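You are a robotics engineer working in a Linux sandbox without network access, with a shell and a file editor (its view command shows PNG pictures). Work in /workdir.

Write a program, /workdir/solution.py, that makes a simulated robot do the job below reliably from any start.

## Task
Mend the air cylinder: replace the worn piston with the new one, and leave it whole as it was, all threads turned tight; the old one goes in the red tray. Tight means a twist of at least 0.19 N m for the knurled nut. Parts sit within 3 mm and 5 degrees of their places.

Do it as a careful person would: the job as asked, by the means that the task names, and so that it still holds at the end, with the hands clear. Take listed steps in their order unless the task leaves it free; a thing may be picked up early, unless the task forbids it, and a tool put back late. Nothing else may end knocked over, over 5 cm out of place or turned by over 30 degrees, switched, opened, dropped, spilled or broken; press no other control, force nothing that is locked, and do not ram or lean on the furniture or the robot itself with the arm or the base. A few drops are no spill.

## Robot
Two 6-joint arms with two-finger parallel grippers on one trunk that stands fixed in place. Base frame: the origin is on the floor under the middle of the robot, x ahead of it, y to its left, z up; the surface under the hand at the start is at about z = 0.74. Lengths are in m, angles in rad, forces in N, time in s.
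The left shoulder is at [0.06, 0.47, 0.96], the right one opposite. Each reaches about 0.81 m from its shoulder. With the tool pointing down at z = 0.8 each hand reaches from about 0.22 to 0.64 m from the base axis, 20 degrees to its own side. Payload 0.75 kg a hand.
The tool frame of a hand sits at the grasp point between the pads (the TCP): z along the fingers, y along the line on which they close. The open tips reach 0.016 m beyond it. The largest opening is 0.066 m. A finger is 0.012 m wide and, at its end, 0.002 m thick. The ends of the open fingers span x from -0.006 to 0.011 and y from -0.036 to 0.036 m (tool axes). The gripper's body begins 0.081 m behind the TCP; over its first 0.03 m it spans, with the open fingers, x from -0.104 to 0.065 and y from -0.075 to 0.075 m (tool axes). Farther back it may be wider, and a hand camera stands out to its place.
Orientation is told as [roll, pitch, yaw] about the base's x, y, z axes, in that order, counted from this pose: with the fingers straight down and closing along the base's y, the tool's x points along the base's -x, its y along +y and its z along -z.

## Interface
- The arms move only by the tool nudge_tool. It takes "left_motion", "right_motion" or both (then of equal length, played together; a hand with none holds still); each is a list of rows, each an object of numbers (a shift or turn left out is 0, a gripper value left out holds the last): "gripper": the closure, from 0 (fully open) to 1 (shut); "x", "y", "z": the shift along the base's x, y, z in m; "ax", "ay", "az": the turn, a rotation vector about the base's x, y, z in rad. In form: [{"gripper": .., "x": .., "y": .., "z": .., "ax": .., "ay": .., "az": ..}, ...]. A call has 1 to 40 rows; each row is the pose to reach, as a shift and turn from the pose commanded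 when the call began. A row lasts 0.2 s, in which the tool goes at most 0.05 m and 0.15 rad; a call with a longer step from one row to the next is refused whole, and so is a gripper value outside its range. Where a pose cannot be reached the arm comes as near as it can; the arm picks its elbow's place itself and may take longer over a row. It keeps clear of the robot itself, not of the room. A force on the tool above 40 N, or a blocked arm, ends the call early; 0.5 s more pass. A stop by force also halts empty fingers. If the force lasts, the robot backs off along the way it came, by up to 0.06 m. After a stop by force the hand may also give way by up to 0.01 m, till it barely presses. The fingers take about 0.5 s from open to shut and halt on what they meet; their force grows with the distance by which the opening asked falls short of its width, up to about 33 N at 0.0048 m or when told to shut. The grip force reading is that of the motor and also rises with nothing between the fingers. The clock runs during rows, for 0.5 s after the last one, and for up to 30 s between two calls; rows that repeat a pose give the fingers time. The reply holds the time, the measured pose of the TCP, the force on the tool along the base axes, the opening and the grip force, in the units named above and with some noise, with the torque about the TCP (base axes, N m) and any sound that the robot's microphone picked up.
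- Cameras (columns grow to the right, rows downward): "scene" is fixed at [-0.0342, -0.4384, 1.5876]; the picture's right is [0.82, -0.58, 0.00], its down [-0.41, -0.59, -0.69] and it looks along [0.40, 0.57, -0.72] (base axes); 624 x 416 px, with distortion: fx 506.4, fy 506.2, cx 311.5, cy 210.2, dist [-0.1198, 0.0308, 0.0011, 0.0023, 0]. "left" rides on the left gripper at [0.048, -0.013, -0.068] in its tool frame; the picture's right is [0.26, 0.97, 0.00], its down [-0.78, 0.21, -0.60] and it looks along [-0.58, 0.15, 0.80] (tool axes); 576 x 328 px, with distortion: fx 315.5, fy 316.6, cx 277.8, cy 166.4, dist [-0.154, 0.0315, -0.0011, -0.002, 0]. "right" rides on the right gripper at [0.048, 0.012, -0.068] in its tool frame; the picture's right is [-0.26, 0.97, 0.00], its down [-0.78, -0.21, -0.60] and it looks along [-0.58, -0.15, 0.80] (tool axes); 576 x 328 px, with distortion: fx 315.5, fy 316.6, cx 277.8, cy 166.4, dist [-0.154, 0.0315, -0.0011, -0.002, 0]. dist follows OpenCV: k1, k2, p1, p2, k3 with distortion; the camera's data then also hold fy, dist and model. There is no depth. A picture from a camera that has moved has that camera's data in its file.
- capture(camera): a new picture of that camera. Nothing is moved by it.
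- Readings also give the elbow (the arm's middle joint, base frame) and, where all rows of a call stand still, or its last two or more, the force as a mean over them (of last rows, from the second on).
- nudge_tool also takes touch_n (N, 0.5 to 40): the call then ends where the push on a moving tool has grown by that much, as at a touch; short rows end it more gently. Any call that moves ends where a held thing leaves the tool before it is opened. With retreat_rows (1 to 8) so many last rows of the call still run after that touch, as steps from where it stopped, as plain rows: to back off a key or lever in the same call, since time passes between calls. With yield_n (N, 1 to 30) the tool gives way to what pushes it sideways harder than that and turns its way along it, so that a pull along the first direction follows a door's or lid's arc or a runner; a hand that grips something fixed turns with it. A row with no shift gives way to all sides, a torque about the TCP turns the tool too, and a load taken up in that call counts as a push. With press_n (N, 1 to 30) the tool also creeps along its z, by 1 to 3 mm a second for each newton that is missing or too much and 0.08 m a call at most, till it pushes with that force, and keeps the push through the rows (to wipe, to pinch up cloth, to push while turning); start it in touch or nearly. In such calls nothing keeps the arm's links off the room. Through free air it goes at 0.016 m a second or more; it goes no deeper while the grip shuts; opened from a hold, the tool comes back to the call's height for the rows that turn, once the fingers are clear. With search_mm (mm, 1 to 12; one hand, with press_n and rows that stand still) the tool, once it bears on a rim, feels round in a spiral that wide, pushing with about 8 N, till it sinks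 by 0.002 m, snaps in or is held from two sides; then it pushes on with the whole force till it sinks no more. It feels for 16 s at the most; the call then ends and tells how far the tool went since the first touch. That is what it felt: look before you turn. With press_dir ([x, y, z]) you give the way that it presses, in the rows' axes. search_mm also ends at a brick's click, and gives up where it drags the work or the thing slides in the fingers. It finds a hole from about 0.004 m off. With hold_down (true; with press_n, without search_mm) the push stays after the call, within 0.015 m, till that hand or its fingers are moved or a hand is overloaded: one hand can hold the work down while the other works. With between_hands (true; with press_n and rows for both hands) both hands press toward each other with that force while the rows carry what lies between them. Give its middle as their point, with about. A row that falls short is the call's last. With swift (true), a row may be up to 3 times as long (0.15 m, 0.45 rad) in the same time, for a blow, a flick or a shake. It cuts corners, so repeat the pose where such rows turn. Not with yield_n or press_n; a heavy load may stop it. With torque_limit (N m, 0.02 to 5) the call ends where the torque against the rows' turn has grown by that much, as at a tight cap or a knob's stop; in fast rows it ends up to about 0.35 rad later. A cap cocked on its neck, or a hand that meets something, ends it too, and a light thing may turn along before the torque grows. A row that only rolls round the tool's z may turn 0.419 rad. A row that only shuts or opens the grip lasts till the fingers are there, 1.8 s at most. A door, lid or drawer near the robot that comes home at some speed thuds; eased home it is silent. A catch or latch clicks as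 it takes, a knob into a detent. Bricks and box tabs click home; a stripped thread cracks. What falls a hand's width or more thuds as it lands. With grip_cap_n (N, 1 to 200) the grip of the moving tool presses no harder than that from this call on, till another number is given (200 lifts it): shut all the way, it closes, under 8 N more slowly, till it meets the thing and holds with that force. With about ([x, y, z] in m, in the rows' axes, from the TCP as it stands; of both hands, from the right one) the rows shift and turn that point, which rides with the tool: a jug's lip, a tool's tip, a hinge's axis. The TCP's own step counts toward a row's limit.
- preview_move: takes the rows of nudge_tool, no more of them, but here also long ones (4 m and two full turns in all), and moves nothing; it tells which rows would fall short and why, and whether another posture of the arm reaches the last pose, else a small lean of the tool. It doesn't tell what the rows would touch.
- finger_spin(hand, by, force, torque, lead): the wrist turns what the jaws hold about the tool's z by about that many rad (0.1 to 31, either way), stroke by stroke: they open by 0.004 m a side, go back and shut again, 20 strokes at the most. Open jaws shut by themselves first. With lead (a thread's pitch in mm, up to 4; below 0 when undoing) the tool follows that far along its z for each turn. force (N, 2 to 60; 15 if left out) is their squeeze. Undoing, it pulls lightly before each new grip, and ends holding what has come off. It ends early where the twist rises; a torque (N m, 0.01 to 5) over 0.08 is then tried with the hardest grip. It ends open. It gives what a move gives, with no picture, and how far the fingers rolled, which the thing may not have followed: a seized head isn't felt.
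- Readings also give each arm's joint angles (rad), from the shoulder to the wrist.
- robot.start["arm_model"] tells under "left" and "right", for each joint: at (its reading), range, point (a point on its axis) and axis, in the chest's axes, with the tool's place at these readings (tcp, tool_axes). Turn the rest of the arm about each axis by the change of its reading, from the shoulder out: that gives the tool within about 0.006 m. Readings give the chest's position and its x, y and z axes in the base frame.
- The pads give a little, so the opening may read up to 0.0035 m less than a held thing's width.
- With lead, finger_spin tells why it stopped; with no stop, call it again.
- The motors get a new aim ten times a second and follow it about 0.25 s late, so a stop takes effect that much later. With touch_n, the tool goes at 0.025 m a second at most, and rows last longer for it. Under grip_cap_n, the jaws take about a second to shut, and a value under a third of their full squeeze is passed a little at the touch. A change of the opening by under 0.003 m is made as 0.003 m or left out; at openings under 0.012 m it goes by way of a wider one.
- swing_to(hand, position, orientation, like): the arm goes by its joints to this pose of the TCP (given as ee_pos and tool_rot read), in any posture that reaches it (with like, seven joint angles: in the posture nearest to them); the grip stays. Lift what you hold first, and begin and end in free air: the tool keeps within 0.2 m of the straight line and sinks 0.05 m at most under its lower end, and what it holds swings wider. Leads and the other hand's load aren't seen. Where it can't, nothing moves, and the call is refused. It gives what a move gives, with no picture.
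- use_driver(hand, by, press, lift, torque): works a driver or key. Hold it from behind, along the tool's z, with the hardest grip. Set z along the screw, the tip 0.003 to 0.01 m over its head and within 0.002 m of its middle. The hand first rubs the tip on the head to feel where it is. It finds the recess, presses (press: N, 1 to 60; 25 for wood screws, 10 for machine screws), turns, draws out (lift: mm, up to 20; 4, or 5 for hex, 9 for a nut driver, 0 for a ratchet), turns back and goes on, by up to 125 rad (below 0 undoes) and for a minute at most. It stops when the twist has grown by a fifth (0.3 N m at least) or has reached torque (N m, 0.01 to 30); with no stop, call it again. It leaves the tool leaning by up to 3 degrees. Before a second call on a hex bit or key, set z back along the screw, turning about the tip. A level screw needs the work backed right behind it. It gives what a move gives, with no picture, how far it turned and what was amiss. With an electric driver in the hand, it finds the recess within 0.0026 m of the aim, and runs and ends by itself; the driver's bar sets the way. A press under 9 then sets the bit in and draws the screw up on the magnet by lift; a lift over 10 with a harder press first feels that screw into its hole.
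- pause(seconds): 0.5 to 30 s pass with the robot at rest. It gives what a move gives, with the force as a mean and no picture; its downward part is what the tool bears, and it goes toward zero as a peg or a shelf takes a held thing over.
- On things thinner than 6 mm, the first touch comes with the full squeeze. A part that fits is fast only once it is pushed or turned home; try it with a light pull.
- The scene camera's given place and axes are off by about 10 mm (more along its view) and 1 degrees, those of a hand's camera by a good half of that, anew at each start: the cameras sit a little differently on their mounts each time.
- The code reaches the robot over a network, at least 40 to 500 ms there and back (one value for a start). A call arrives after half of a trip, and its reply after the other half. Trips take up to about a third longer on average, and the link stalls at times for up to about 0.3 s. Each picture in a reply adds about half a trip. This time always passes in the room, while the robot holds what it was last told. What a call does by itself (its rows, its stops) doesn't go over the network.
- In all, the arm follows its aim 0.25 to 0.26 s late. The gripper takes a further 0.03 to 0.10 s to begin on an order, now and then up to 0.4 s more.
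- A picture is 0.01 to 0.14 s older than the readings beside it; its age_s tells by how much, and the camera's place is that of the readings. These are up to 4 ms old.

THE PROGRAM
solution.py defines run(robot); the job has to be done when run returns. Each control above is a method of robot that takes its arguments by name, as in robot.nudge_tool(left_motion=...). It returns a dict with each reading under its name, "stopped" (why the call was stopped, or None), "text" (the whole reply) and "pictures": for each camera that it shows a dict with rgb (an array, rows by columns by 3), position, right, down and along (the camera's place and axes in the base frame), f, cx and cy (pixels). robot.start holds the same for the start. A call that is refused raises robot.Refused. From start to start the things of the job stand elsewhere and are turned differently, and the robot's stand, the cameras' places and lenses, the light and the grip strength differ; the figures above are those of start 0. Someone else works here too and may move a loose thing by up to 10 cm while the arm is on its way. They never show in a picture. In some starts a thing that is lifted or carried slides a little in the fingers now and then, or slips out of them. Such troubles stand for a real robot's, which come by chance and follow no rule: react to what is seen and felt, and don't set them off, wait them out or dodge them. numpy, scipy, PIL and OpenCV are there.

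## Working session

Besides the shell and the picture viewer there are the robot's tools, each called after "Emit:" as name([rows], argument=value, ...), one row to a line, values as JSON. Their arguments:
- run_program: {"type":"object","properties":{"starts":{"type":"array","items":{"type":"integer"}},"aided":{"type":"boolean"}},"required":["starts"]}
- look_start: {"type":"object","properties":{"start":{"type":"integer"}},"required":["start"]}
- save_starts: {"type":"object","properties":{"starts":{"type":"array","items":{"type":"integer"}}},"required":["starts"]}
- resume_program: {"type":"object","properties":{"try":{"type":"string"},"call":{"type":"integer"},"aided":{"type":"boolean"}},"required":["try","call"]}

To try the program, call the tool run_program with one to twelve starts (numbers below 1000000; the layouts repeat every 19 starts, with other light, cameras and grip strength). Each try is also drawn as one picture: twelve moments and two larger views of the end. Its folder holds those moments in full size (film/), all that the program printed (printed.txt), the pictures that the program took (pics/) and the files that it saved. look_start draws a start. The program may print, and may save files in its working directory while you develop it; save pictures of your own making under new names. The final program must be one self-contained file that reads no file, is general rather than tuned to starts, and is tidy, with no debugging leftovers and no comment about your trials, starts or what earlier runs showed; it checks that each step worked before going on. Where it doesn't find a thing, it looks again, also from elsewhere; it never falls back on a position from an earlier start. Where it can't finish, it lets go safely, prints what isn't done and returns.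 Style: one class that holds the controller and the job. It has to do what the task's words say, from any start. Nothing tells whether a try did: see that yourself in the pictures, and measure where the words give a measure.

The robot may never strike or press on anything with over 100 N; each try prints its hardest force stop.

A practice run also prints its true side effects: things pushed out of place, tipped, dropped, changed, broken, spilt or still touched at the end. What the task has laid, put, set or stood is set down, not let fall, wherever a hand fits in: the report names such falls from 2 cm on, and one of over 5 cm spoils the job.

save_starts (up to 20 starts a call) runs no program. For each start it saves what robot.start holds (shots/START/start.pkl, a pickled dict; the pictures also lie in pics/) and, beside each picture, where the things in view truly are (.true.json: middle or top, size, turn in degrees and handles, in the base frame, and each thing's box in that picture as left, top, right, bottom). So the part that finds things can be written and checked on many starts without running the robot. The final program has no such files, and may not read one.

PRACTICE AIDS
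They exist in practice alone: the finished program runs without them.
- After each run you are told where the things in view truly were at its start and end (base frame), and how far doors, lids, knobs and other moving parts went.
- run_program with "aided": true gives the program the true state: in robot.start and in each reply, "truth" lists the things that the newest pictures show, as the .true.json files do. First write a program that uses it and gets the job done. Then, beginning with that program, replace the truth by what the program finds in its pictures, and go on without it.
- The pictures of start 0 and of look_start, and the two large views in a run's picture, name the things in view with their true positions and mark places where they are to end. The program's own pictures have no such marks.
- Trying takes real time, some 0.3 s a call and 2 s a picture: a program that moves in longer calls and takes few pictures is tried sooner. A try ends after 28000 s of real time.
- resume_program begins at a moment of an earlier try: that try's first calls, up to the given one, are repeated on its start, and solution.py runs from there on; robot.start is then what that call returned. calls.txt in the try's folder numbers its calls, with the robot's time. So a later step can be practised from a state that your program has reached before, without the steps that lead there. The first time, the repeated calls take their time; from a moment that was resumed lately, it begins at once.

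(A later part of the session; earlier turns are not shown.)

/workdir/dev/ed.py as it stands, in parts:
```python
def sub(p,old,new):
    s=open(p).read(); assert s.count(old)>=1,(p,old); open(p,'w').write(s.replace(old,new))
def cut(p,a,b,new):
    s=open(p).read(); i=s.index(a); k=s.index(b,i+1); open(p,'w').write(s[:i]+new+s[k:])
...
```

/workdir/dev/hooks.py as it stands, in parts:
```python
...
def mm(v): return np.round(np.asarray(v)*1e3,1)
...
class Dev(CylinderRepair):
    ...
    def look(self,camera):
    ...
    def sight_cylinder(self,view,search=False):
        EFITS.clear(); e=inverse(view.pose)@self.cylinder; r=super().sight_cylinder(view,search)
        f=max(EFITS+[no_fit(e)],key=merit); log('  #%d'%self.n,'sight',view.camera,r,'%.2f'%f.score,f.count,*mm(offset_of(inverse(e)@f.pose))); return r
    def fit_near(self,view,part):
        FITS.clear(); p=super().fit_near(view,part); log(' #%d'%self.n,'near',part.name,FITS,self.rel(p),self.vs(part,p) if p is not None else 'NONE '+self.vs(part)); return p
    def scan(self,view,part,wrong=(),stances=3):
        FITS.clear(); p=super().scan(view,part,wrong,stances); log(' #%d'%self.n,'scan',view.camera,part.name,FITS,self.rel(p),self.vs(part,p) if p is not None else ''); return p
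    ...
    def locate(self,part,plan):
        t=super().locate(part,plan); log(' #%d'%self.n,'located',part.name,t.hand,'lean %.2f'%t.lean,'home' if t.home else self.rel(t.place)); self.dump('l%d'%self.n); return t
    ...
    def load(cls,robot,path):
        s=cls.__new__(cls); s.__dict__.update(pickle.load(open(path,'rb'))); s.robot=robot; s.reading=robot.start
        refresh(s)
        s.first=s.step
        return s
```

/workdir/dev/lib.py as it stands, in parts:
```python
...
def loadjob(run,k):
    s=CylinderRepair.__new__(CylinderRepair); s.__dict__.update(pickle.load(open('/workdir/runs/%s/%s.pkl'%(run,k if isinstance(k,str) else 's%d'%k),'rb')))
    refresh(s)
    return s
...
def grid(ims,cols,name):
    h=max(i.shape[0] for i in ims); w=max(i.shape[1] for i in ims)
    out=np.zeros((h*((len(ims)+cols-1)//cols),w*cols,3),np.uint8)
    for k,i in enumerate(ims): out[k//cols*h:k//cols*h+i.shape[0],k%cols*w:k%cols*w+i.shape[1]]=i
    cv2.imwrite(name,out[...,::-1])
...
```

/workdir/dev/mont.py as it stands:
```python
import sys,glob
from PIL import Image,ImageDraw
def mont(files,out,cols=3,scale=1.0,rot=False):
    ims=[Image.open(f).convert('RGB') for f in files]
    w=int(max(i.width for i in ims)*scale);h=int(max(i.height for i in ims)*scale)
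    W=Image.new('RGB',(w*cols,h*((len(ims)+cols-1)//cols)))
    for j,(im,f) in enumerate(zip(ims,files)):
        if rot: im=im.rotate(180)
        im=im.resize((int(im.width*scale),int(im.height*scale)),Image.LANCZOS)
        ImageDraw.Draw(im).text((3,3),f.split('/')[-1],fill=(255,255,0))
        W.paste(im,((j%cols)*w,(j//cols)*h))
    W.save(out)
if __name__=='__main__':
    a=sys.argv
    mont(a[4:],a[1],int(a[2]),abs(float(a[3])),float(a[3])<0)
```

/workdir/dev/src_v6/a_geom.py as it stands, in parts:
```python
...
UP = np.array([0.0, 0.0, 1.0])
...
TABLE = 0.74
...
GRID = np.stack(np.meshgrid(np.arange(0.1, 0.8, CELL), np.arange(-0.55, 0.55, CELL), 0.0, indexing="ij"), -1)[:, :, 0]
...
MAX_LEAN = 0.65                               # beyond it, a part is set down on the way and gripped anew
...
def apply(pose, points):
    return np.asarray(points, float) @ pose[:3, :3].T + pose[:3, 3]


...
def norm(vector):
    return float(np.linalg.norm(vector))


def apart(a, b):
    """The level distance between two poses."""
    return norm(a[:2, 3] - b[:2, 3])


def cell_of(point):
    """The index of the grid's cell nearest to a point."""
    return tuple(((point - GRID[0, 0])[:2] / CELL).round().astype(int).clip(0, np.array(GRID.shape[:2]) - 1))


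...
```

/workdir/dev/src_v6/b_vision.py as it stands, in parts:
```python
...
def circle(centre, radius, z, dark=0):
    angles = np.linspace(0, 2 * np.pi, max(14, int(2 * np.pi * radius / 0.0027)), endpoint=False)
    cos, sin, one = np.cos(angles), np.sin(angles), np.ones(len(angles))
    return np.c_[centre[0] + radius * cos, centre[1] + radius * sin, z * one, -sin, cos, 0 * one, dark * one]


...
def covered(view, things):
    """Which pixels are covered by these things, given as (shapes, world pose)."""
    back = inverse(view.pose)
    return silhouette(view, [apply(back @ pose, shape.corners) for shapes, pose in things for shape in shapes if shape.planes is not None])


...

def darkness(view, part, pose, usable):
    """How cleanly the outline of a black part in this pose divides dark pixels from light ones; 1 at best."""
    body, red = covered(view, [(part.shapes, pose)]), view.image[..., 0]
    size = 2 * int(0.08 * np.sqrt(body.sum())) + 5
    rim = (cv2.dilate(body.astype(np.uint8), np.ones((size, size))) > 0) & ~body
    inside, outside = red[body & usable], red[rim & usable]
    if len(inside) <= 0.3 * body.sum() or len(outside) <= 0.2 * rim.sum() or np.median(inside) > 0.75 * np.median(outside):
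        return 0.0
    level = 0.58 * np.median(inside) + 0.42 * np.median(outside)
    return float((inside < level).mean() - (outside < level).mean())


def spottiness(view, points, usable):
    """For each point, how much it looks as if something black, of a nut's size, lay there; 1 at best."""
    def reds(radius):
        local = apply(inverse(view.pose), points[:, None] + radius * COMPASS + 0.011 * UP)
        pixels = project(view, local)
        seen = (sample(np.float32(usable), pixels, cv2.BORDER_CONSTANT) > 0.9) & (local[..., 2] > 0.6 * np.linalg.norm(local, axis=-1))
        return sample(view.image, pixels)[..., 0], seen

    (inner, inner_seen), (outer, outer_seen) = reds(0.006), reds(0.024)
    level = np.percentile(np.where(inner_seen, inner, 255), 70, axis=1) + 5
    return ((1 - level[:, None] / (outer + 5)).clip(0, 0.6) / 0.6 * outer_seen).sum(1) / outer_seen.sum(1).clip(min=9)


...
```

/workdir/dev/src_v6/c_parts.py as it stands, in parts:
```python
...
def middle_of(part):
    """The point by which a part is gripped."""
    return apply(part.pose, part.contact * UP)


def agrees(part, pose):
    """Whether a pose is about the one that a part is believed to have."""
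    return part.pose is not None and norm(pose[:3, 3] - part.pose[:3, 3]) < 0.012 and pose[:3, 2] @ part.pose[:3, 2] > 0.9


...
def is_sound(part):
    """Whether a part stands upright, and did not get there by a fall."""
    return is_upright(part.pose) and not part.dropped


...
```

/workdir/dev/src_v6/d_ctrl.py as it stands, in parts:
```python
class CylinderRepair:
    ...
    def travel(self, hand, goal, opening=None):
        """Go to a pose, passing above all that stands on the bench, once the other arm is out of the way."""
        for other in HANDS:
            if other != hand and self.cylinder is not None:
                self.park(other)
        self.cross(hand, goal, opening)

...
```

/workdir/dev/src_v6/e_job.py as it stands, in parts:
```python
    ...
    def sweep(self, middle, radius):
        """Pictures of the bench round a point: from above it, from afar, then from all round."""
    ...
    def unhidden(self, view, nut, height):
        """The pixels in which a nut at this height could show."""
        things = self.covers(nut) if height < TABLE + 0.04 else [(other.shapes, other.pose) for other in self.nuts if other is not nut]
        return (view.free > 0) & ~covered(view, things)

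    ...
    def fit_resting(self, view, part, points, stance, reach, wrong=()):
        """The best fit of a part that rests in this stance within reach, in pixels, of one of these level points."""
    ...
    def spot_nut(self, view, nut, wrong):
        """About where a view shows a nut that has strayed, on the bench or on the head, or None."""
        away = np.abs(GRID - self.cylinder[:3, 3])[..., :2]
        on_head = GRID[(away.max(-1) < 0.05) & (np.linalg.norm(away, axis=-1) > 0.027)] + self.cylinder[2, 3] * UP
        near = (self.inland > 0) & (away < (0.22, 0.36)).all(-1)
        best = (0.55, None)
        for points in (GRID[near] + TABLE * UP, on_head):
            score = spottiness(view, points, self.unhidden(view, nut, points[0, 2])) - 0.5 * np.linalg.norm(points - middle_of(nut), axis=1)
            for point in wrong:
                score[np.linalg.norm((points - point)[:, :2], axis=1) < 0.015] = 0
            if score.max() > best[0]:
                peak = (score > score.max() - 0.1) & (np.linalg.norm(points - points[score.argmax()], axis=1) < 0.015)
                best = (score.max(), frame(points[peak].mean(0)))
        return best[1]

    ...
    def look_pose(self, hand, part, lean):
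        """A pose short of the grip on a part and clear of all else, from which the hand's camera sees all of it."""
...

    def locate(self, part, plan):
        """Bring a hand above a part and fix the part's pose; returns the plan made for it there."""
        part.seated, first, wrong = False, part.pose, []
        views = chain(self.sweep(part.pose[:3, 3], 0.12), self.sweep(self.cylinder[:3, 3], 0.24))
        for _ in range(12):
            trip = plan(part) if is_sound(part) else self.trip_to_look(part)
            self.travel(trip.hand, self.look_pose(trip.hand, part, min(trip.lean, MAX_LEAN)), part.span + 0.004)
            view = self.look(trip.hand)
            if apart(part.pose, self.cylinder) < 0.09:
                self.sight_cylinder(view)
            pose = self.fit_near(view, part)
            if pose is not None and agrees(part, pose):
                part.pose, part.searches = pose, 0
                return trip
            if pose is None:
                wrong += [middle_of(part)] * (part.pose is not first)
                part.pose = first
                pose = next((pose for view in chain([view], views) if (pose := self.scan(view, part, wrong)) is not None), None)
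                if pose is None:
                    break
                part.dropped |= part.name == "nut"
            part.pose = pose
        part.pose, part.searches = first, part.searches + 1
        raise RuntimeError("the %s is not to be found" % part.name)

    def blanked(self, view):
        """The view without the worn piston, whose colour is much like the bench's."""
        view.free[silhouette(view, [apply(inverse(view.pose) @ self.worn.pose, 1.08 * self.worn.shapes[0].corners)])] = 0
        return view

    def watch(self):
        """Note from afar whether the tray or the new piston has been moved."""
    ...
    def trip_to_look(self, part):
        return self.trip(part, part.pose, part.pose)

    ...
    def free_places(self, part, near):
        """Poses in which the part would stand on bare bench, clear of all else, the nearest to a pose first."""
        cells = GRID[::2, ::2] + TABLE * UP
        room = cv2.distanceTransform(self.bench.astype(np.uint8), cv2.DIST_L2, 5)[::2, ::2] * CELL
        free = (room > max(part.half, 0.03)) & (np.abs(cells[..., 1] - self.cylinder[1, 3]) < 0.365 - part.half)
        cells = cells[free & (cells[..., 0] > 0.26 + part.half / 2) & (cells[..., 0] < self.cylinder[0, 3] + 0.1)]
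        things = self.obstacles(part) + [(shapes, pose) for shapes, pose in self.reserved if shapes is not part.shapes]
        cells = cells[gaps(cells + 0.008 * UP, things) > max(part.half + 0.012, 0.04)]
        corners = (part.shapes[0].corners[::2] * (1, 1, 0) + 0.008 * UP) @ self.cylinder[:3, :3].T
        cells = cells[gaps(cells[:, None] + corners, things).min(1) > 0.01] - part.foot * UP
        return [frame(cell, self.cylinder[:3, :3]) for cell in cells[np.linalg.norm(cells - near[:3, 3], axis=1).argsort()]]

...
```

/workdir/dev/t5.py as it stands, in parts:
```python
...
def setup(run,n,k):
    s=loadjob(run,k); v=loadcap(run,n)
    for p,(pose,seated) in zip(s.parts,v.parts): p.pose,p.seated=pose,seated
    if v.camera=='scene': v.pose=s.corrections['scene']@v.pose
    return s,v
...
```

View /tmp/m.png

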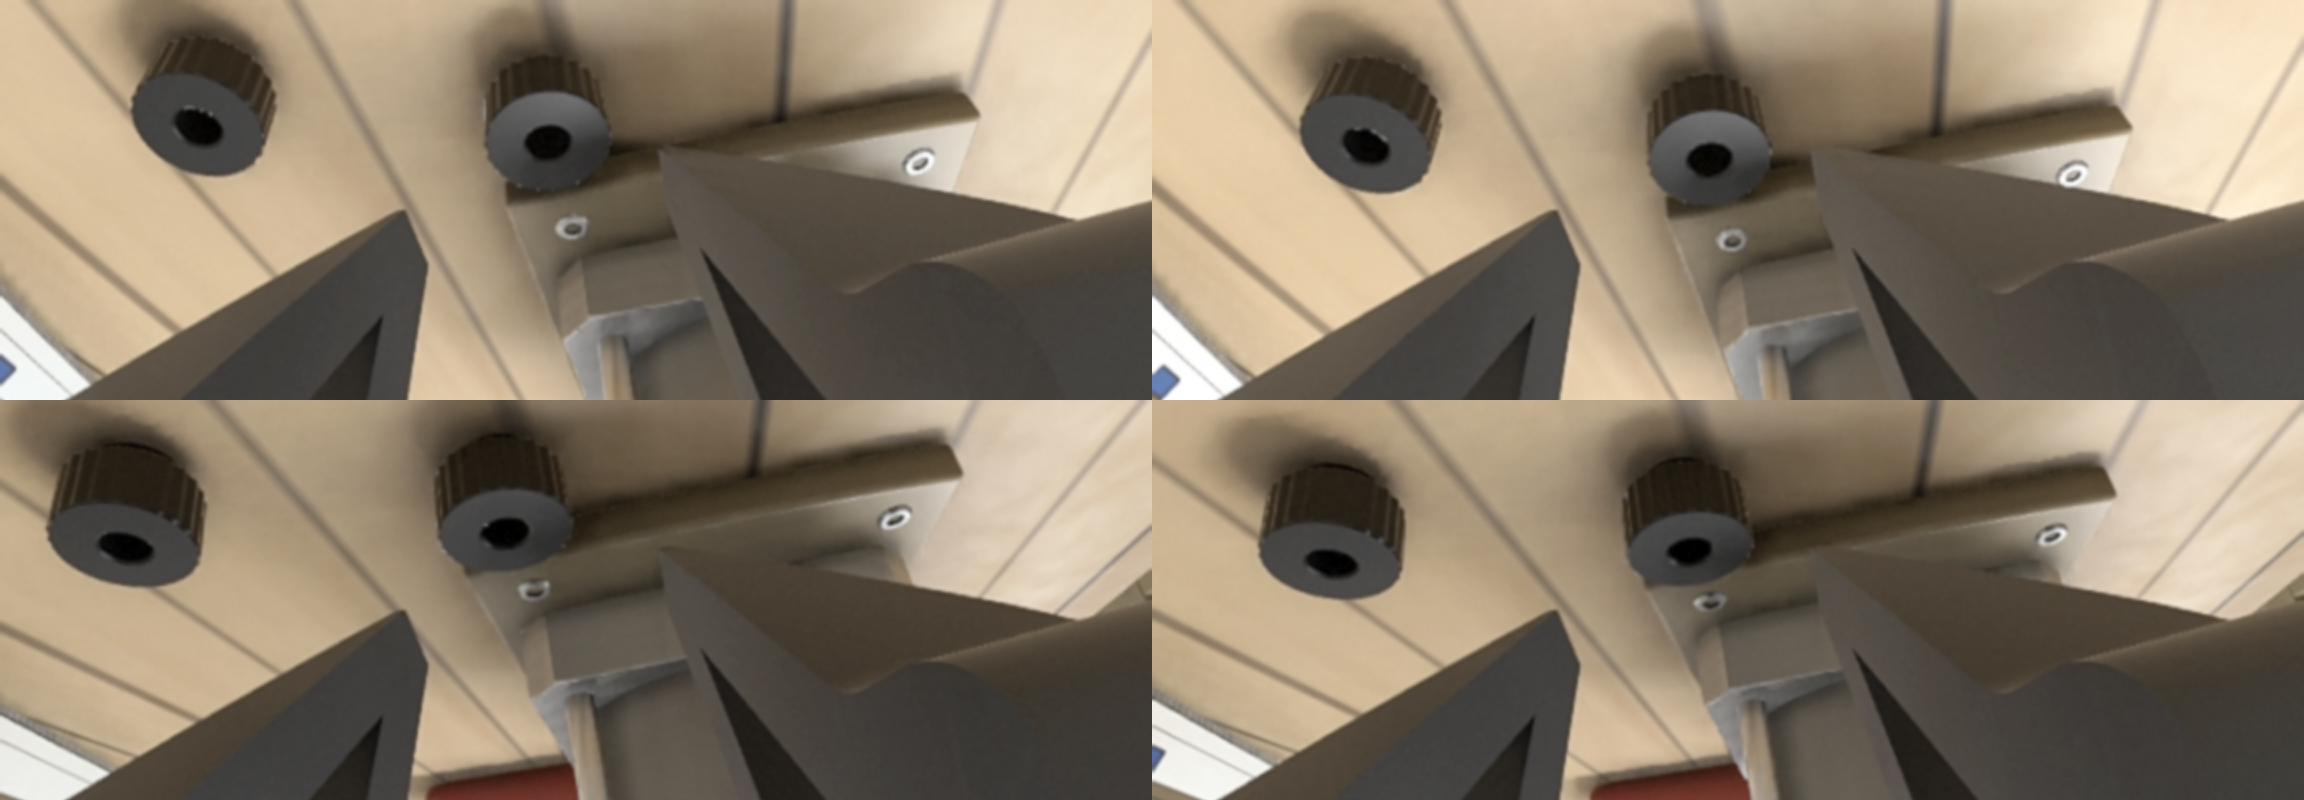

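```bash
cd /workdir; grep -n -A22 '^!! #268' runs/032_start0/dev.log | cut -c1-250; echo; grep -n -B8 -A8 'fingers missed' runs/032_start16/dev.log | cut -c1-220; echo; grep -n -B8 -A8 'came off' runs/032_start4/dev.log | cut -c1-220
```

```text
89:!! #268 t=648.7 nudge_tool | heard: thud / stopped in row 10 (right hand): the held thing left the tool; the commanded pose is now the measured one
90-!! RECOVER the nut slipped out of the fingers | persist attempt pick move follow follow send
91- #278 near nut [(0.25, 14), (0.28, 17), (0.31, 22), (0.21, 13), (0.23, 16), (0.33, 19), (0.71, 36), (0.29, 20), (0.26, 17), (0.18, 15), (0.0, 0), (0.0, 0), (0.0, 0)] [ 40.4  87.1 -92.8] err [-1.9 -1.6  0.1] tilt 45.8/45
92-!! RECOVER a pose is out of the left arm's reach | persist attempt locate locate travel cross move follow follow solve
93-!! RECOVER a pose is out of the left arm's reach | persist attempt locate locate travel cross move follow follow solve
94- #292 near nut [(0.0, 0), (0.26, 22), (0.0, 0), (0.0, 0), (0.15, 13), (0.28, 20), (0.16, 12), (0.0, 0), (0.0, 0), (0.0, 0), (0.0, 0), (0.0, 0), (0.0, 0)] None NONE err [-1.9 -1.6  0.1] tilt 45.8/45
95- #292 scan left nut [] [ 38.9  98.1 -98. ] err [ 0.9  5.1 -2.5] tilt 0.0/45
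96- #297 near nut [(0.45, 26), (0.21, 18), (0.19, 16), (0.37, 31), (0.28, 16), (0.41, 26), (0.79, 52), (0.37, 25), (0.42, 28), (0.2, 17), (0.0, 0), (0.0, 0), (0.0, 0)] [ 39.5  87.1 -92.9] err [-2.4 -1.4  0.1] tilt 45.2/45
97- #302 near nut [(0.0, 0), (0.0, 0), (0.0, 0), (0.0, 0), (0.0, 0), (0.0, 0), (0.17, 14), (0.0, 0), (0.0, 0), (0.0, 0), (0.0, 0), (0.0, 0), (0.0, 0)] None NONE err [-2.4 -1.4  0.1] tilt 45.2/45
98- #302 scan left nut [] None 
99- #306 scan left nut [] None 
100- #308 scan scene nut [] [  3.9 270.6 -98. ] err [-34.1 177.6  -2.5] tilt 0.0/45
101- #311 near nut [(0.0, 0), (0.0, 0), (0.0, 0), (0.0, 0), (0.0, 0), (0.0, 0), (0.0, 0), (0.0, 0), (0.0, 0), (0.0, 0), (0.0, 0), (0.0, 0), (0.0, 0)] None NONE err [-34.1 177.6  -2.5] tilt 0.0/45
102- #311 scan left nut [] [ 96.4 130.6 -98. ] err [58.4 37.6 -2.5] tilt 0.0/45
103- #315 near nut [(0.0, 0), (0.0, 0), (0.0, 0), (0.0, 0), (0.0, 0), (0.0, 0), (0.0, 0), (0.0, 0), (0.0, 0), (0.0, 0), (0.0, 0), (0.0, 0), (0.0, 0)] None NONE err [  2.4 246.6  -0.5] tilt 0.0/0
104- #315 scan left nut [] None 
105- #315 scan right nut [] [-66.1   5.6 -98. ] err [-29.1 150.6  -0.5] tilt 0.0/0
106-  #323 sight right True 0.77 187 -0.5 -1.5 0.8 1.4 -6.5 -6.0
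107- #323 near nut [(0.0, 0), (0.0, 0), (0.0, 0), (0.0, 0), (0.0, 0), (0.0, 0), (0.0, 0), (0.0, 0), (0.0, 0), (0.25, 20), (0.11, 19), (0.27, 18), (0.33, 20), (0.14, 17), (0.0, 0), (0.0, 0), (0.0, 0), (0.0, 0), (0.0, 0), (0.0, 0), (0.0, 0), (0.0, 0), 
108- #323 scan right nut [] None 
109- #331 scan left nut [] None 
110- #334 scan left nut [] [ 38.9 108.1 -98. ] err [ 0.9 15.1 -2.5] tilt 0.0/45
111- #338 near nut [(0.38, 24), (0.36, 27), (0.29, 23), (0.0, 0), (0.25, 25), (0.44, 29), (0.77, 57), (0.0, 0), (0.27, 22), (0.13, 11), (0.0, 0), (0.0, 0), (0.0, 0)] [ 39.5  86.8 -93.1] err [-2.3 -1.5 -0.1] tilt 45.5/45

178-  #445 l stroke 2.9 h=2.9 pos -0.2 -0.4 24.8 | tilt 0.04 q7 2.89 | lag 0 4 -9 -2 6 7 | F -1.0 1.8 -1.7 Mz 0.01 | open 0.0238 33.3
179-  #449 l stroke 2.9 h=1.7 pos 0.0 -0.1 22.6 | tilt 0.03 q7 2.89 | lag 2 6 -7 -6 8 8 | F -1.3 0.5 0.2 Mz 0.03 | open 0.0232 33.5
180-  #454 l stroke 2.9 h=0.6 pos -0.5 -0.1 24.8 | tilt 0.03 q7 2.89 | lag 1 7 -2 -4 -1 8 | F 0.1 0.8 4.2 Mz 0.01 | open 0.0232 33.3
181-  #460 sight left False 0.72 44 0.6 -0.0 -0.2 -1.3 1.6 -0.6
182- #460 near nut [(0.9, 55), (0.92, 56), (0.92, 56), (0.33, 20), (0.33, 20)] [38.1 37.4  0.3] err [ 0.1 -0.6 -0.2] tilt 0.2/0
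183- #460 located nut left lean 0.03 [38.2 37.8  0.6]
184- #464 near nut [(0.92, 56), (0.4, 34), (0.34, 29), (0.25, 23), (0.32, 24), (0.41, 27), (0.4, 31), (0.46, 29), (0.62, 38), (0.23, 22), (0.0, 0), (0.0, 0), (0.0, 0)] [-66.3 306.5 -98. ] err [ 2.7  0.5 -0.5] tilt 0.1/0
185- #464 located nut left lean 0.00 home
186:!! RECOVER the fingers missed the nut | persist attempt pick
187- #471 near nut [(0.0, 0), (0.0, 0), (0.0, 0), (0.0, 0), (0.0, 0), (0.0, 0), (0.0, 0), (0.0, 0), (0.0, 0), (0.0, 0), (0.0, 0), (0.0, 0), (0.0, 0)] None NONE err [68.7 50.5 -0.5] tilt 0.1/0
188- #471 scan left nut [] None 
189- #475 scan left nut [] [-131.9  258.1  -98. ] err [ 3.1  2.1 -0.5] tilt 0.0/0
190- #478 near nut [(0.9, 55), (0.32, 28), (0.34, 26), (0.42, 36), (0.35, 30), (0.42, 33), (0.57, 36), (0.44, 29), (0.38, 29), (0.26, 24), (0.0, 0), (0.0, 0), (0.0, 0)] [-132.4  257.4  -97.9] err [ 2.6  1.4 -0.4] tilt 0.
191- #478 located nut left lean 0.00 [-131.9  258.1  -98. ]
192-  #481 l rise 0.030 pos 0.2 -0.4 28.9 | tilt 0.00 q7 -0.01 | lag -1 -7 2 2 0 6 | F 0.5 -1.1 -1.6 Mz -0.02 | open 0.0238 33.1
193-  #482 grip nut 0.74 45 13 contact [ 3.  -0.1  6.5] axis [-0.01  -0.002] at [-132.2  256.9  -68.9] err [2.9 1.8 0.6] tilt 0.8/0 F [0.5, -1.1, -1.6]
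194- #484 set_down nut [-67.5 257.4 -98. ]

266-  #716 l stroke -1.0 h=0.8 pos -0.5 0.9 23.3 | tilt 0.00 q7 -1.00 | lag 1 8 -7 -2 4 3 | F -0.2 -0.1 1.0 Mz 0.07 | open 0.0235 33.1
267- tightened 2 0.13 3.28
268-    -0.93:0.05/0.02 -0.85:0.04/0.03 -0.77:0.06/0.06 -0.57:0.03/0.02 -0.37:0.06/0.04 -0.17:0.05/0.02 0.03:0.06/0.03 0.23:0.04/0.02 0.43:0.02/-0.02 0.63:0.09/0.05 0.71:0.04/0.04 0.91:0.05/0.02 1.11:0.04/-0.01 -0.81:0.0
269-  #732 sight right True 0.97 63 0.4 -0.0 -0.1 -2.9 1.5 2.3
270- #732 near nut [(0.89, 56), (0.89, 56), (0.89, 56), (0.3, 19), (0.37, 23)] [ 37.4 -38.2   0.7] err [-0.7 -0.2  0.2] tilt 0.2/0
271- #732 located nut right lean 0.18 [ 37.4 -38.    0.2]
272-  #738 r stroke -1.0 h=0.7 pos 0.4 0.4 35.2 | tilt 0.20 q7 -1.00 | lag 2 17 2 -4 1 5 | F -2.4 -2.7 1.2 Mz 0.0 | open 0.0 25.8
273-   
274:!! RECOVER the fingers came off a nut | persist <lambda> tighten tighten stroke stroke
275-  #744 sight right True 0.90 60 -0.3 -0.3 -0.2 -2.7 0.6 1.9
276- #744 near nut [(0.81, 51), (0.81, 51), (0.79, 50), (0.27, 17), (0.27, 17)] [ 37.1 -38.5   0.4] err [-0.9 -0.5 -0.1] tilt 0.4/0
277- #744 located nut right lean 0.18 [ 37.5 -38.5   0.7]
278-  #748 r stroke -1.0 h=0.4 pos -2.0 -1.3 23.7 | tilt 0.18 q7 -1.00 | lag 0 2 -16 -3 10 1 | F 3.4 4.1 0.5 Mz 0.04 | open 0.0245 33.0
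279-  #767 r stroke -1.0 h=0.4 pos -2.3 -1.3 27.9 | tilt 0.17 q7 -1.00 | lag -2 -4 10 1 -15 -1 | F -4.1 -4.1 -1.2 Mz 0.02 | open 0.0236 33.1
280- tightened 3 0.13 2.92
281-    -0.92:0.04/0.03 -0.85:0.06/0.04 -0.77:0.06/0.05 -0.56:0.03/0.01 -0.36:0.03/0.01 -0.17:0.04/0.01 0.03:0.05/-0.01 0.22:0.10/0.06 0.30:0.10/0.06 0.39:0.08/0.05 0.47:0.07/0.03 0.67:0.08/0.06 0.74:0.09/0.05 0.83:0.06/
282-  #781 sight left True 0.82 179 0.3 -0.3 -0.6 -0.2 4.6 -1.8
```

```bash
cd /workdir; cat dev/tight.py; for s in 11 15 1 18 14 16 6 0 2 4 17; do echo "-- $s"; python3 dev/tight.py 032_start$s | tail -5; done
```

```text
import sys,pickle,glob,re,numpy as np
exec(open('/workdir/dev/lib.py').read())
def yaws(run):
    s=loadjob(run,7); out=[]
    for f in sorted(glob.glob('/workdir/runs/%s/caps/*.pkl'%run)):
        n=int(f.split('/')[-1][:4])
        if n<s.n: continue
        d=pickle.load(open(f,'rb')); y={}
        for t in d['truth'] or []:
            if t['name']=='knurled nut' and 'centre' in t:
                y[int(np.argmin([norm(np.array(t['centre'])[:2]-s.shift[:2]-apply(s.cylinder,p)[:2]) for p in STUDS]))]=t['yaw']
        out.append((n,y))
    return out
for run in sys.argv[1:]:
    Y=yaws(run); L=open('/workdir/runs/%s/dev.log'%run).read().split('tightening the nuts')[1].split('\n'); n=0
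    print('---',run)
    for i,l in enumerate(L):
        m=re.match(r'\s+#(\d+) (\w) stroke.*tilt (\S+)',l)
        if m: n=int(m.group(1)); h=m.group(2); tilt=m.group(3)
        if l.startswith(' tightened'):
            k=int(l.split()[1]); tw=l.split()[2]
            if tw=='0.13' and 'all' not in sys.argv[0]: tail=4
            else: tail=20
            b=[y[k] for m_,y in Y if m_<n and k in y][-1:]; a=[y[k] for m_,y in Y if m_>n and k in y][:1]
            f=[x.split(':')[1].split('/')[0][1:] for x in L[i+1].split()][-tail:]
            print(k,h,tilt,tw,'gave %3d'%np.degrees(float(l.split()[3])),'nut',b,a,int((b[0]-a[0]+90)%360-90) if a and b else '',' '.join(f))
-- 11
3 r 0.00 0.32 gave  18 nut [5.0] [-1.0] 6 .19 .19 .27 .33
0 r 0.01 0.32 gave   4 nut [-90.0] [-91.0] 1 .34
1 r 0.00 0.32 gave  27 nut [93.0] [91.0] 2 .30 .20 .16 .19 .32 .42
2 r 0.00 0.32 gave  29 nut [-113.0] [-117.0] 4 .30 .22 .16 .07 .46
3 r 0.00 0.32 gave  22 nut [-1.0] []  .24 .22 .14 .28 .35
-- 15
3 r 0.00 0.32 gave  32 nut [35.0] [27.0] 8 .26 .29 .27 .15 .18 .30 .39
0 r 0.00 0.32 gave   4 nut [-115.0] [-117.0] 2 .41
1 r 0.00 0.32 gave  18 nut [16.0] []  .19 .13 .18 .34
2 r 0.00 0.32 gave  22 nut [-133.0] [-135.0] 2 .26 .23 .19 .14 .33
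3 r 0.00 0.32 gave   4 nut [27.0] []  .40
-- 1
3 r 0.00 0.32 gave  18 nut [-110.0] [-120.0] 10 .21 .26 .28 .32
0 r 0.01 0.32 gave  18 nut [-115.0] [-115.0] 0 .20 .17 .18 .40
1 r 0.10 0.32 gave   9 nut [-130.0] [-131.0] 1 .30 .34
2 r 0.00 0.32 gave  22 nut [-109.0] [-111.0] 2 .23 .13 .21 .30 .42
3 r 0.00 0.32 gave  18 nut [-120.0] []  .21 .14 .22 .37
-- 18
3 r 0.00 0.32 gave  18 nut [-96.0] [-111.0] 15 .15 .20 .27 .35
0 r 0.00 0.32 gave  22 nut [-138.0] [-139.0] 1 .25 .22 .16 .17 .38
1 r 0.08 0.32 gave  22 nut [40.0] [39.0] 1 .31 .22 .19 .16 .29
2 r 0.00 0.32 gave   9 nut [-118.0] [-119.0] 1 .22 .42
3 r 0.01 0.32 gave  18 nut [-111.0] []  .27 .13 .17 .33
-- 14
3 r 0.00 0.32 gave  22 nut [-108.0] [-116.0] 8 .23 .12 .25 .32 .35
0 r 0.00 0.32 gave   4 nut [-114.0] [-114.0] 0 .33
1 r 0.00 0.32 gave  22 nut [11.0] []  .29 .23 .17 .15 .33
2 r 0.01 0.32 gave  22 nut [-130.0] [-132.0] 2 .20 .17 .17 .29 .44
3 r 0.00 0.32 gave  22 nut [-116.0] []  .32 .23 .15 .16 .30
-- 16
3 r 0.00 0.32 gave  13 nut [-140.0] [-152.0] 12 .21 .28 .36
0 r 0.00 0.32 gave   4 nut [-131.0] [-132.0] 1 .34
1 l 0.04 0.32 gave   9 nut [-157.0] [-159.0] 2 .32 .41
2 l 0.00 0.32 gave   9 nut [-107.0] [-107.0] 0 .21 .35
3 r 0.01 0.32 gave   9 nut [-152.0] []  .17 .33
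-- 6
3 r 0.00 0.32 gave  22 nut [22.0] [11.0] 11 .16 .15 .25 .27 .34
0 r 0.00 0.32 gave  18 nut [-126.0] [-126.0] 0 .18 .11 .23 .41
1 l 0.03 0.32 gave   4 nut [-123.0] [-125.0] 2 .36
2 l 0.00 0.32 gave  13 nut [-144.0] [-145.0] 1 .14 .18 .40
3 r 0.00 0.32 gave  22 nut [11.0] []  .30 .25 .18 .16 .25
-- 0
3 r 0.00 0.32 gave  18 nut [-119.0] [-126.0] 7 .16 .23 .29 .35
0 r 0.00 0.32 gave  22 nut [-93.0] [-94.0] 1 .26 .24 .19 .21 .37
1 l 0.00 0.32 gave  22 nut [-2.0] [-3.0] 1 .26 .21 .16 .18 .34
2 l 0.00 0.32 gave  18 nut [120.0] [119.0] 1 .12 .23 .30 .41
3 r 0.00 0.32 gave  18 nut [-126.0] []  .22 .15 .17 .37
-- 2
3 r 0.00 0.32 gave  13 nut [-155.0] [-166.0] 11 .21 .28 .38
0 r 0.00 0.32 gave   4 nut [-27.0] [-28.0] 1 .39
1 r 0.00 0.32 gave  18 nut [14.0] [14.0] 0 .22 .18 .15 .36
2 r 0.00 0.32 gave  22 nut [-133.0] [-133.0] 0 .26 .22 .15 .18 .32
3 r 0.00 0.32 gave  13 nut [-166.0] []  .13 .24 .41
-- 4
3 r 0.18 0.32 gave  32 nut [-135.0] [-149.0] 14 .15 .21 .28 .24 .18 .15 .17
0 l 0.00 0.32 gave  13 nut [34.0] [34.0] 0 .15 .16 .33
1 l 0.00 0.32 gave   4 nut [121.0] [120.0] 1 .38
2 l 0.00 0.32 gave  18 nut [-112.0] [-114.0] 2 .19 .14 .27 .39
3 r 0.18 0.32 gave   9 nut [-149.0] []  .27 .34
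-- 17
3 r 0.00 0.32 gave  18 nut [-124.0] [-138.0] 14 .14 .22 .27 .36
0 r 0.00 0.32 gave   4 nut [-19.0] [-19.0] 0 .35
1 r 0.00 0.32 gave  22 nut [-164.0] [-166.0] 2 .21 .20 .18 .31 .39
2 r 0.01 0.32 gave  22 nut [-126.0] [-127.0] 1 .20 .17 .18 .32 .43
3 r 0.00 0.32 gave  18 nut [-138.0] []  .20 .16 .21 .33
```

```bash
cd /workdir; cat > /tmp/b.py <<'E'
exec(open('/workdir/dev/t5.py').read())
import re,os
def dk(view,part,pose,usable,ch):
    body=covered(view,[(part.shapes,pose)])
    size=2*int(0.08*np.sqrt(body.sum()))+5
    rim=(cv2.dilate(body.astype(np.uint8),np.ones((size,size)))>0)&~body
    im=view.image@np.float32(ch)
    inside,outside=im[body&usable],im[rim&usable]
    if len(inside)<=0.3*body.sum() or len(outside)<=0.2*rim.sum() or np.median(inside)>0.75*np.median(outside): return 0.
    level=0.58*np.median(inside)+0.42*np.median(outside)
    return float((inside<level).mean()-(outside<level).mean())
rows=[]
for d in sorted(glob.glob('/workdir/runs/03[0-2]_start*')):
    run=d.split('/')[-1]
    L=open(d+'/dev.log').read().split('\n')
    if not os.path.exists(d+'/s1.pkl'): continue
    after=0
    for l in L:
        if 'nut slipped' in l or 'missed the nut' in l: after=8
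        m=re.match(r' #(\d+) near nut .*err \[(.*)\] tilt (\S+)/(\S+)',l)
        if m and after:
            after-=1
            e=np.array(m.group(2).split(),float)
            if np.abs(e).max()<25: rows.append((run,int(m.group(1)),'NONE' in l,m.group(4)))
print(len(rows))
for run,n,none,tilt in rows:
    s,v=setup(run,n,1)
    s.shift=pickle.load(open(sorted(glob.glob('/workdir/runs/%s/l*.pkl'%run))[0],'rb'))['shift']
    tip=v.tool[:3,3]
    p=min(s.nuts,key=lambda q:norm(q.pose[:2,3]-tip[:2])); p.dropped=True
    if p.pose[2,3]>.8: continue
    t=min([t for t in v.truth if t['name']=='knurled nut' and 'centre' in t],key=lambda t:norm(np.array(t['centre'])-s.shift-p.pose[:3,3]))
    c=np.array(t['centre'])-s.shift
    st=min(p.stances,key=lambda x:abs(x[0]-np.radians(t['tilt'])))
    pl=s.plausibility; s.plausibility=lambda *a:(lambda pose:float(norm((apply(pose,.0085*UP)-c)[:2])<.008))
    f=s.fit_resting(v,p,[np.r_[c[:2],TABLE]],st,30); u=s.unhidden(v,p,TABLE)
    print(run,n,'NONE' if none else '    ',t['tilt'],mm(c-s.cylinder[:3,3]).round(),'%.2f'%f.score,f.count,*['%.2f'%dk(v,p,f.place,u,ch) for ch in ((1,0,0),(1,0,-1),(1,0,-.7),(1,0,-.85))],flush=True)
E
timeout 560 python3 /tmp/b.py
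```

```text
89
030_start1 117      180 [  16. -107.  -90.] 0.65 52 0.95 0.85 0.93 0.90
030_start1 119      180 [  16. -107.  -90.] 0.71 55 0.93 0.93 0.96 0.96
030_start1 143 NONE 90 [ 100. -111.  -86.] 0.73 56 0.93 0.86 0.91 0.88
030_start18 243      0 [ -91. -121.  -89.] 0.85 53 0.86 0.85 0.85 0.85
030_start18 290      0 [  92. -190.  -89.] 0.85 53 0.87 0.85 0.86 0.85
030_start18 434      0 [  70. -140.  -89.] 0.87 53 0.86 0.85 0.86 0.86
030_start18 478      0 [  31. -201.  -89.] 0.95 58 0.90 0.84 0.85 0.84
030_start18 549      180 [-63. -84. -90.] 0.64 51 0.92 0.92 0.93 0.93
030_start18 555      180 [-63. -84. -90.] 0.72 56 0.93 0.93 0.94 0.94
030_start18 574      90 [ -66. -134.  -86.] 0.92 57 0.82 0.96 0.93 0.95
030_start18 592      0 [ -68. -151.  -89.] 0.94 58 0.87 0.85 0.86 0.86
030_start18 636      0 [  92. -190.  -89.] 0.82 51 0.87 0.86 0.86 0.86
030_start18 647 NONE 0 [  92. -191.  -89.] 0.85 53 0.87 0.85 0.86 0.86
030_start18 654 NONE 0 [  92. -191.  -89.] 0.90 56 0.87 0.85 0.86 0.86
030_start18 685      0 [  92. -191.  -89.] 0.95 59 0.87 0.85 0.86 0.86
030_start18 698      0 [  90. -191.  -89.] 0.90 56 0.87 0.85 0.86 0.86
030_start4 427      0 [-133.   53.  -89.] 0.85 53 0.87 0.79 0.82 0.80
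030_start4 442      0 [-94. 120. -89.] 0.89 55 0.93 0.83 0.88 0.85
030_start4 487      0 [ 24. 342. -89.] 0.94 58 0.90 0.83 0.84 0.83
030_start4 537      0 [ -11. -127.  -89.] 0.97 60 0.89 0.83 0.88 0.87
030_start8 417      0 [ -23. -145.  -89.] 0.90 56 0.84 0.82 0.83 0.83
030_start8 430      0 [ -25. -145.  -89.] 0.95 58 0.82 0.81 0.82 0.82
030_start8 474      0 [ -75. -125.  -89.] 0.92 57 0.91 0.83 0.85 0.84
030_start8 519      0 [  35. -145.  -89.] 0.89 55 0.87 0.85 0.85 0.85
030_start8 564      0 [  84. -124.  -89.] 0.90 56 0.89 0.84 0.85 0.85
031_start13 156      0 [  32. -148.  -89.] 0.82 50 0.78 0.82 0.81 0.82
031_start13 169      0 [  33. -148.  -89.] 0.84 51 0.80 0.82 0.81 0.81
031_start13 218      0 [ 104. -117.  -89.] 0.92 56 0.81 0.86 0.86 0.86
031_start13 267      0 [  83. -167.  -89.] 0.87 54 0.76 0.84 0.81 0.83
032_start0 164      0 [  27. -121.  -89.] 0.83 48 0.89 0.89 0.89 0.89
032_start0 166      0 [  27. -121.  -89.] 0.80 49 0.90 0.85 0.87 0.86
032_start0 185      0 [  43. -135.  -89.] 0.90 56 0.91 0.85 0.87 0.86
032_start0 234      0 [  94. -116.  -89.] 0.84 52 0.93 0.85 0.87 0.86
032_start0 278      45 [ 38.  93. -87.] 0.67 34 0.85 0.88 0.94 0.92
032_start0 292 NONE 45 [ 38.  93. -87.] 0.63 36 0.00 0.81 0.73 0.77
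032_start0 297      45 [ 38.  93. -87.] 0.79 52 0.89 0.92 0.93 0.93
032_start0 302 NONE 45 [ 38.  93. -87.] 0.69 41 0.00 0.82 0.72 0.77
032_start0 338      45 [ 38.  93. -87.] 0.85 58 0.65 0.75 0.68 0.70
032_start11 382      0 [ -18. -139.  -89.] 0.89 54 0.83 0.82 0.82 0.82
032_start11 395      0 [ -16. -151.  -89.] 0.81 50 0.83 0.83 0.83 0.83
032_start11 442      0 [ -77. -121.  -89.] 0.84 51 0.87 0.84 0.86 0.85
032_start11 490      0 [  43. -142.  -89.] 0.75 46 0.86 0.85 0.86 0.86
032_start11 537      0 [  94. -113.  -89.] 0.79 48 0.91 0.86 0.87 0.87
032_start13 250 NONE 0 [ 41. -92. -89.] 0.76 48 0.39 0.72 0.76 0.79
032_start13 252 NONE 0 [ 41. -92. -89.] 0.77 48 0.38 0.74 0.76 0.79
032_start13 261 NONE 0 [ 41. -92. -89.] 0.74 51 0.41 0.72 0.74 0.73
032_start16 478      0 [-135.  256.  -89.] 0.92 56 0.89 0.82 0.86 0.85
032_start16 493      0 [-70. 256. -89.] 0.95 57 0.88 0.87 0.88 0.88
032_start16 542      0 [ -65. -132.  -89.] 0.80 49 0.81 0.83 0.83 0.83
032_start18 156      180 [  6. 119. -90.] 0.63 51 0.94 0.92 0.94 0.94
032_start18 160      180 [  6. 119. -90.] 0.76 59 0.94 0.94 0.95 0.95
032_start18 178      90 [-14. 186. -86.] 0.79 49 0.76 0.79 0.84 0.88
032_start18 196      0 [-13. 185. -89.] 0.89 54 0.83 0.83 0.83 0.83
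032_start18 246      0 [  31. -201.  -89.] 0.89 55 0.87 0.86 0.86 0.86
032_start4 111      180 [ -88. -125.  -90.] 0.69 57 0.93 0.89 0.91 0.90
032_start4 134      180 [ -71. -127.  -90.] 0.65 54 0.87 0.85 0.87 0.85
032_start4 188      0 [ -10. -125.  -89.] 0.89 55 0.89 0.82 0.84 0.83
032_start4 238      0 [-103.  110.  -89.] 0.94 58 0.92 0.84 0.87 0.85
```

```bash
cd /workdir; cat > /tmp/c.py <<'E'
exec(open('/workdir/dev/lib.py').read())
ims=[]
for st in (13,0,4,16,11,17,2,18):
    s=loadjob('032_start%d'%st,1)
    im=np.zeros(s.bench.shape+(3,),np.uint8); im[s.inland>0]=(60,60,120); im[s.bench]=(200,170,110)
    im=cv2.resize(im,None,fx=2,fy=2,interpolation=cv2.INTER_NEAREST)
    def px(p): i,j=cell_of(np.asarray(p)); return (int(2*j),int(2*i))
    C=s.cylinder[:3,3]
    cv2.rectangle(im,px(C+(-.22,-.36,0)),px(C+(.22,.36,0)),(0,255,0),1)
    cv2.circle(im,px(C),3,(255,255,255),-1)
    if st==13:
        for q in ((204,353),(188,353),(218,338),(169,333),(211,-152),(102,107),(22,118),(144,333),(143,254),(188,315)): cv2.circle(im,px(C+np.r_[q,0]/1e3),2,(255,0,0),-1)
    ims.append(np.ascontiguousarray(im[::-1,::-1]))
grid(ims,3,'/tmp/m.png')
E
python3 /tmp/c.py; python3 dev/mont.py /tmp/m2.png 2 1.2 runs/032_start13/caps/0263_scene.png runs/032_start13/caps/0269_left.png runs/032_start13/caps/0281_left.png runs/032_start13/caps/0370_left.png
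```

```text
Traceback (most recent call last):
  File "/workdir/dev/mont.py", line 15, in <module>
    mont(a[4:],a[1],int(a[2]),abs(float(a[3])),float(a[3])<0)
    ~~~~^^^^^^^^^^^^^^^^^^^^^^^^^^^^^^^^^^^^^^^^^^^^^^^^^^^^^
  File "/workdir/dev/mont.py", line 4, in mont
    ims=[Image.open(f).convert('RGB') for f in files]
         ~~~~~~~~~~^^^
FileNotFoundError: [Errno 2] No such file or directory: 'runs/032_start13/caps/0263_scene.png'
```

View /tmp/m.png

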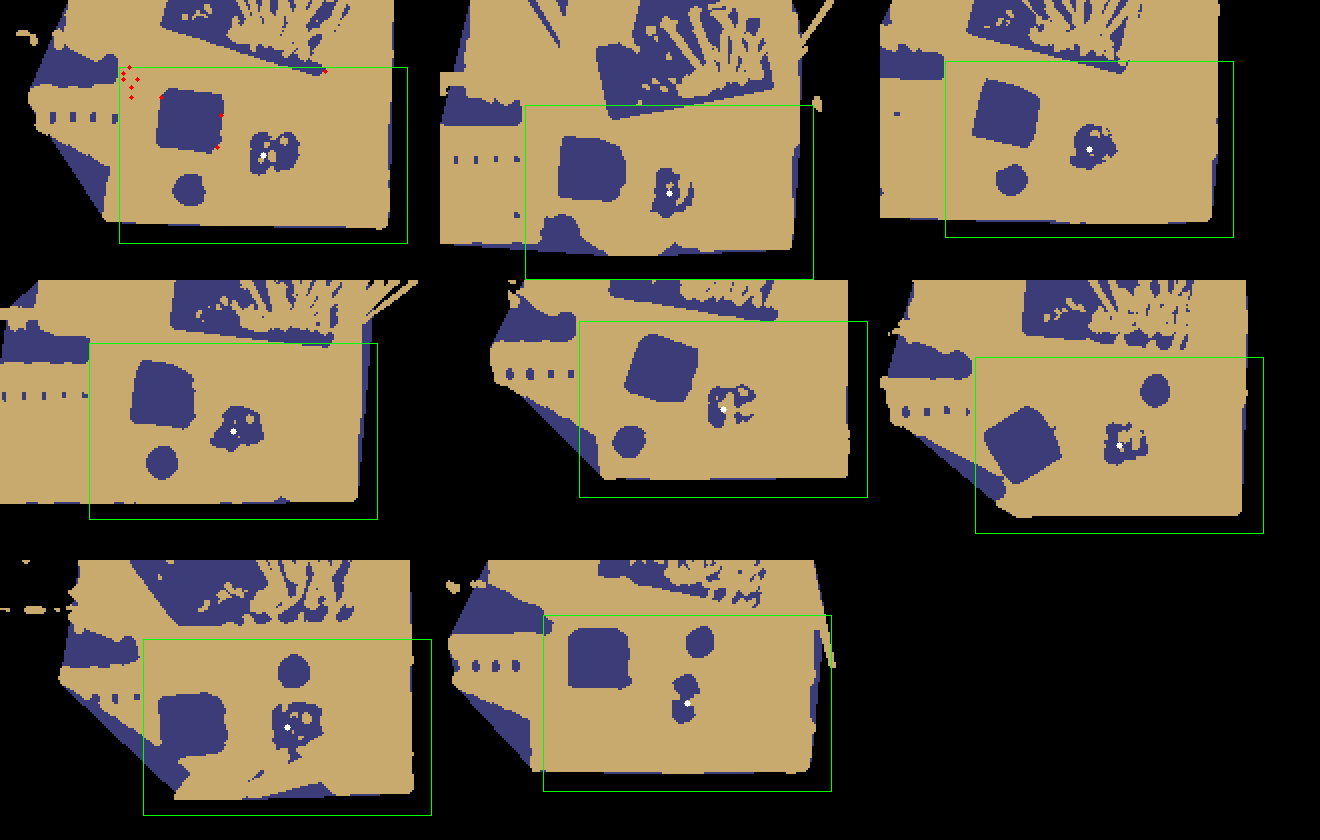

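View /tmp/m2.png

```text
The path /tmp/m2.png does not exist. Please provide a valid path.
```

```bash
cd /workdir; cat dev/ed.py; cat > /tmp/e.py <<'E'
exec(open('/workdir/dev/ed.py').read())
cut(B,'def darkness(view','def spottiness','''def darkness(view, part, pose, usable):
    """How cleanly the outline of a black part in this pose divides dark or grey pixels from others; 1 at best."""
    body, best = covered(view, [(part.shapes, pose)]), 0.0
    size = 2 * int(0.08 * np.sqrt(body.sum())) + 5
    rim = (cv2.dilate(body.astype(np.uint8), np.ones((size, size))) > 0) & ~body
    if (body & usable).sum() > 0.3 * body.sum() and (rim & usable).sum() > 0.2 * rim.sum():
        for tint in ((1, 0, 0), (1, 0, -0.85)):
            inside, outside = view.image[body & usable] @ tint, view.image[rim & usable] @ tint
            level = 0.58 * np.median(inside) + 0.42 * np.median(outside)
            if np.median(inside) < 0.75 * np.median(outside):
                best = max(best, float((inside < level).mean() - (outside < level).mean()))
    return best


''')
sub(J,'''        away = np.abs(GRID - self.cylinder[:3, 3])[..., :2]
        on_head = GRID[(away.max(-1) < 0.05) & (np.linalg.norm(away, axis=-1) > 0.027)] + self.cylinder[2, 3] * UP
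        near = (self.inland > 0) & (away < (0.22, 0.36)).all(-1)
        best = (0.55, None)
''','''        away = (GRID - self.cylinder[:3, 3])[..., :2]
        radius, strayed = np.linalg.norm(away, axis=-1), np.linalg.norm((GRID - middle_of(nut))[..., :2], axis=-1)
        on_head = GRID[(np.abs(away).max(-1) < 0.05) & (radius > 0.027)] + self.cylinder[2, 3] * UP
        near = (self.inland > 0) & (away[..., 0] < 0.19) & (radius < 0.35) & (strayed < 0.18 + 0.08 * nut.searches)
        best = (0.55, None)
''')
cut(J,'    def locate(self, part, plan):','    def blanked','''    def locate(self, part, plan):
        """Bring a hand above a part and fix the part's pose; returns the plan made for it there."""
        part.seated, known, wrong = False, part.pose, []
        views = chain(self.sweep(part.pose[:3, 3], 0.12), self.sweep(self.cylinder[:3, 3], 0.24))
        try:
            for _ in range(12):
                trip = plan(part) if is_sound(part) else self.trip_to_look(part)
                self.travel(trip.hand, self.look_pose(trip.hand, part, min(trip.lean, MAX_LEAN)), part.span + 0.004)
                view = self.look(trip.hand)
                if apart(part.pose, self.cylinder) < 0.09:
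                    self.sight_cylinder(view)
                pose = self.fit_near(view, part)
                if pose is not None:
                    known, part.searches = pose, 0
                    if agrees(part, pose):
                        return trip
                else:
                    wrong += [middle_of(part)] * (part.pose is not known)
                    part.pose = known
                    scans = (self.scan(other, part, wrong) for other in chain([view], views))
                    pose = next((found for found in scans if found is not None), None)
                    if pose is None:
                        break
                    part.dropped |= part.name == "nut"
                part.pose = pose
        finally:
            part.pose = known
        part.searches += 1
        raise RuntimeError("the %s is not to be found" % part.name)

''')
sub(J,'''        free = (room > max(part.half, 0.03)) & (np.abs(cells[..., 1] - self.cylinder[1, 3]) < 0.365 - part.half)''',
'''        free = (room > max(part.half, 0.03)) & (np.abs(cells[..., 1] - self.cylinder[1, 3]) < 0.365 - max(part.half, 0.04))''')
E
python3 /tmp/e.py; cat > /tmp/d.py <<'E'
exec(open('/workdir/dev/t5.py').read())
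for run,ns in (('032_start13',(250,252,261,324,335)),('032_start0',(292,302,311,315,323)),('032_start13',(269,273,299,301,311,414,420))):
  for n in ns:
    s,v=setup(run,n,1)
    s.shift=pickle.load(open(sorted(glob.glob('/workdir/runs/%s/l*.pkl'%run))[0],'rb'))['shift']
    p=min(s.nuts,key=lambda q:norm(q.pose[:2,3]-v.tool[:2,3])); p.dropped=True
    FITS.clear(); t=time.time(); r=s.fit_near(v,p)
    print(run,n,'%.1fs'%(time.time()-t),max(FITS),None if r is None else (mm(apply(r,.0085*UP)-s.cylinder[:3,3]),round(np.degrees(np.arccos(r[2,2])))),flush=True)
E
python3 /tmp/d.py
```

```text
def sub(p,old,new):
    s=open(p).read(); assert s.count(old)>=1,(p,old); open(p,'w').write(s.replace(old,new))
def cut(p,a,b,new):
    s=open(p).read(); i=s.index(a); k=s.index(b,i+1); open(p,'w').write(s[:i]+new+s[k:])
A,B,C,D,J,H=['/workdir/'+f for f in ('src/a_geom.py','src/b_vision.py','src/c_parts.py','src/d_ctrl.py','src/e_job.py','dev/hooks.py')]
032_start13 250 5.0s (np.float64(0.76), 48, 0.79) (array([ 39.8, -92.3, -90.1]), 0)
032_start13 252 2.3s (np.float64(0.77), 48, 0.79) (array([ 39.7, -92.6, -90. ]), 0)
032_start13 261 2.1s (np.float64(0.68), 49, 0.74) (array([ 39.8, -92.6, -89.3]), 0)
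032_start13 324 0.4s (0.0, 0, 0.0) None
032_start13 335 2.5s (np.float64(0.74), 54, 0.69) (array([ 39.5, -92.5, -89.6]), 0)
032_start0 292 2.2s (np.float64(0.66), 38, 0.78) (array([ 35.4,  91.4, -86. ]), 51)
032_start0 302 4.4s (np.float64(0.67), 40, 0.78) (array([ 35.6,  91.6, -86.5]), 49)
032_start0 311 1.1s (0.0, 0, 0.0) None
032_start0 315 1.4s (0.0, 0, 0.0) None
032_start0 323 3.9s (np.float64(0.3), 16, 0.61) None
032_start13 269 0.6s (0.0, 0, 0.0) None
032_start13 273 0.7s (0.0, 0, 0.0) None
032_start13 299 1.7s (np.float64(0.4), 31, 0.54) None
032_start13 301 3.4s (np.float64(0.44), 21, 0.6) None
032_start13 311 1.3s (0.0, 0, 0.0) None
032_start13 414 1.7s (np.float64(0.37), 23, 0.61) None
032_start13 420 1.3s (np.float64(0.11), 14, 0.5) None
```

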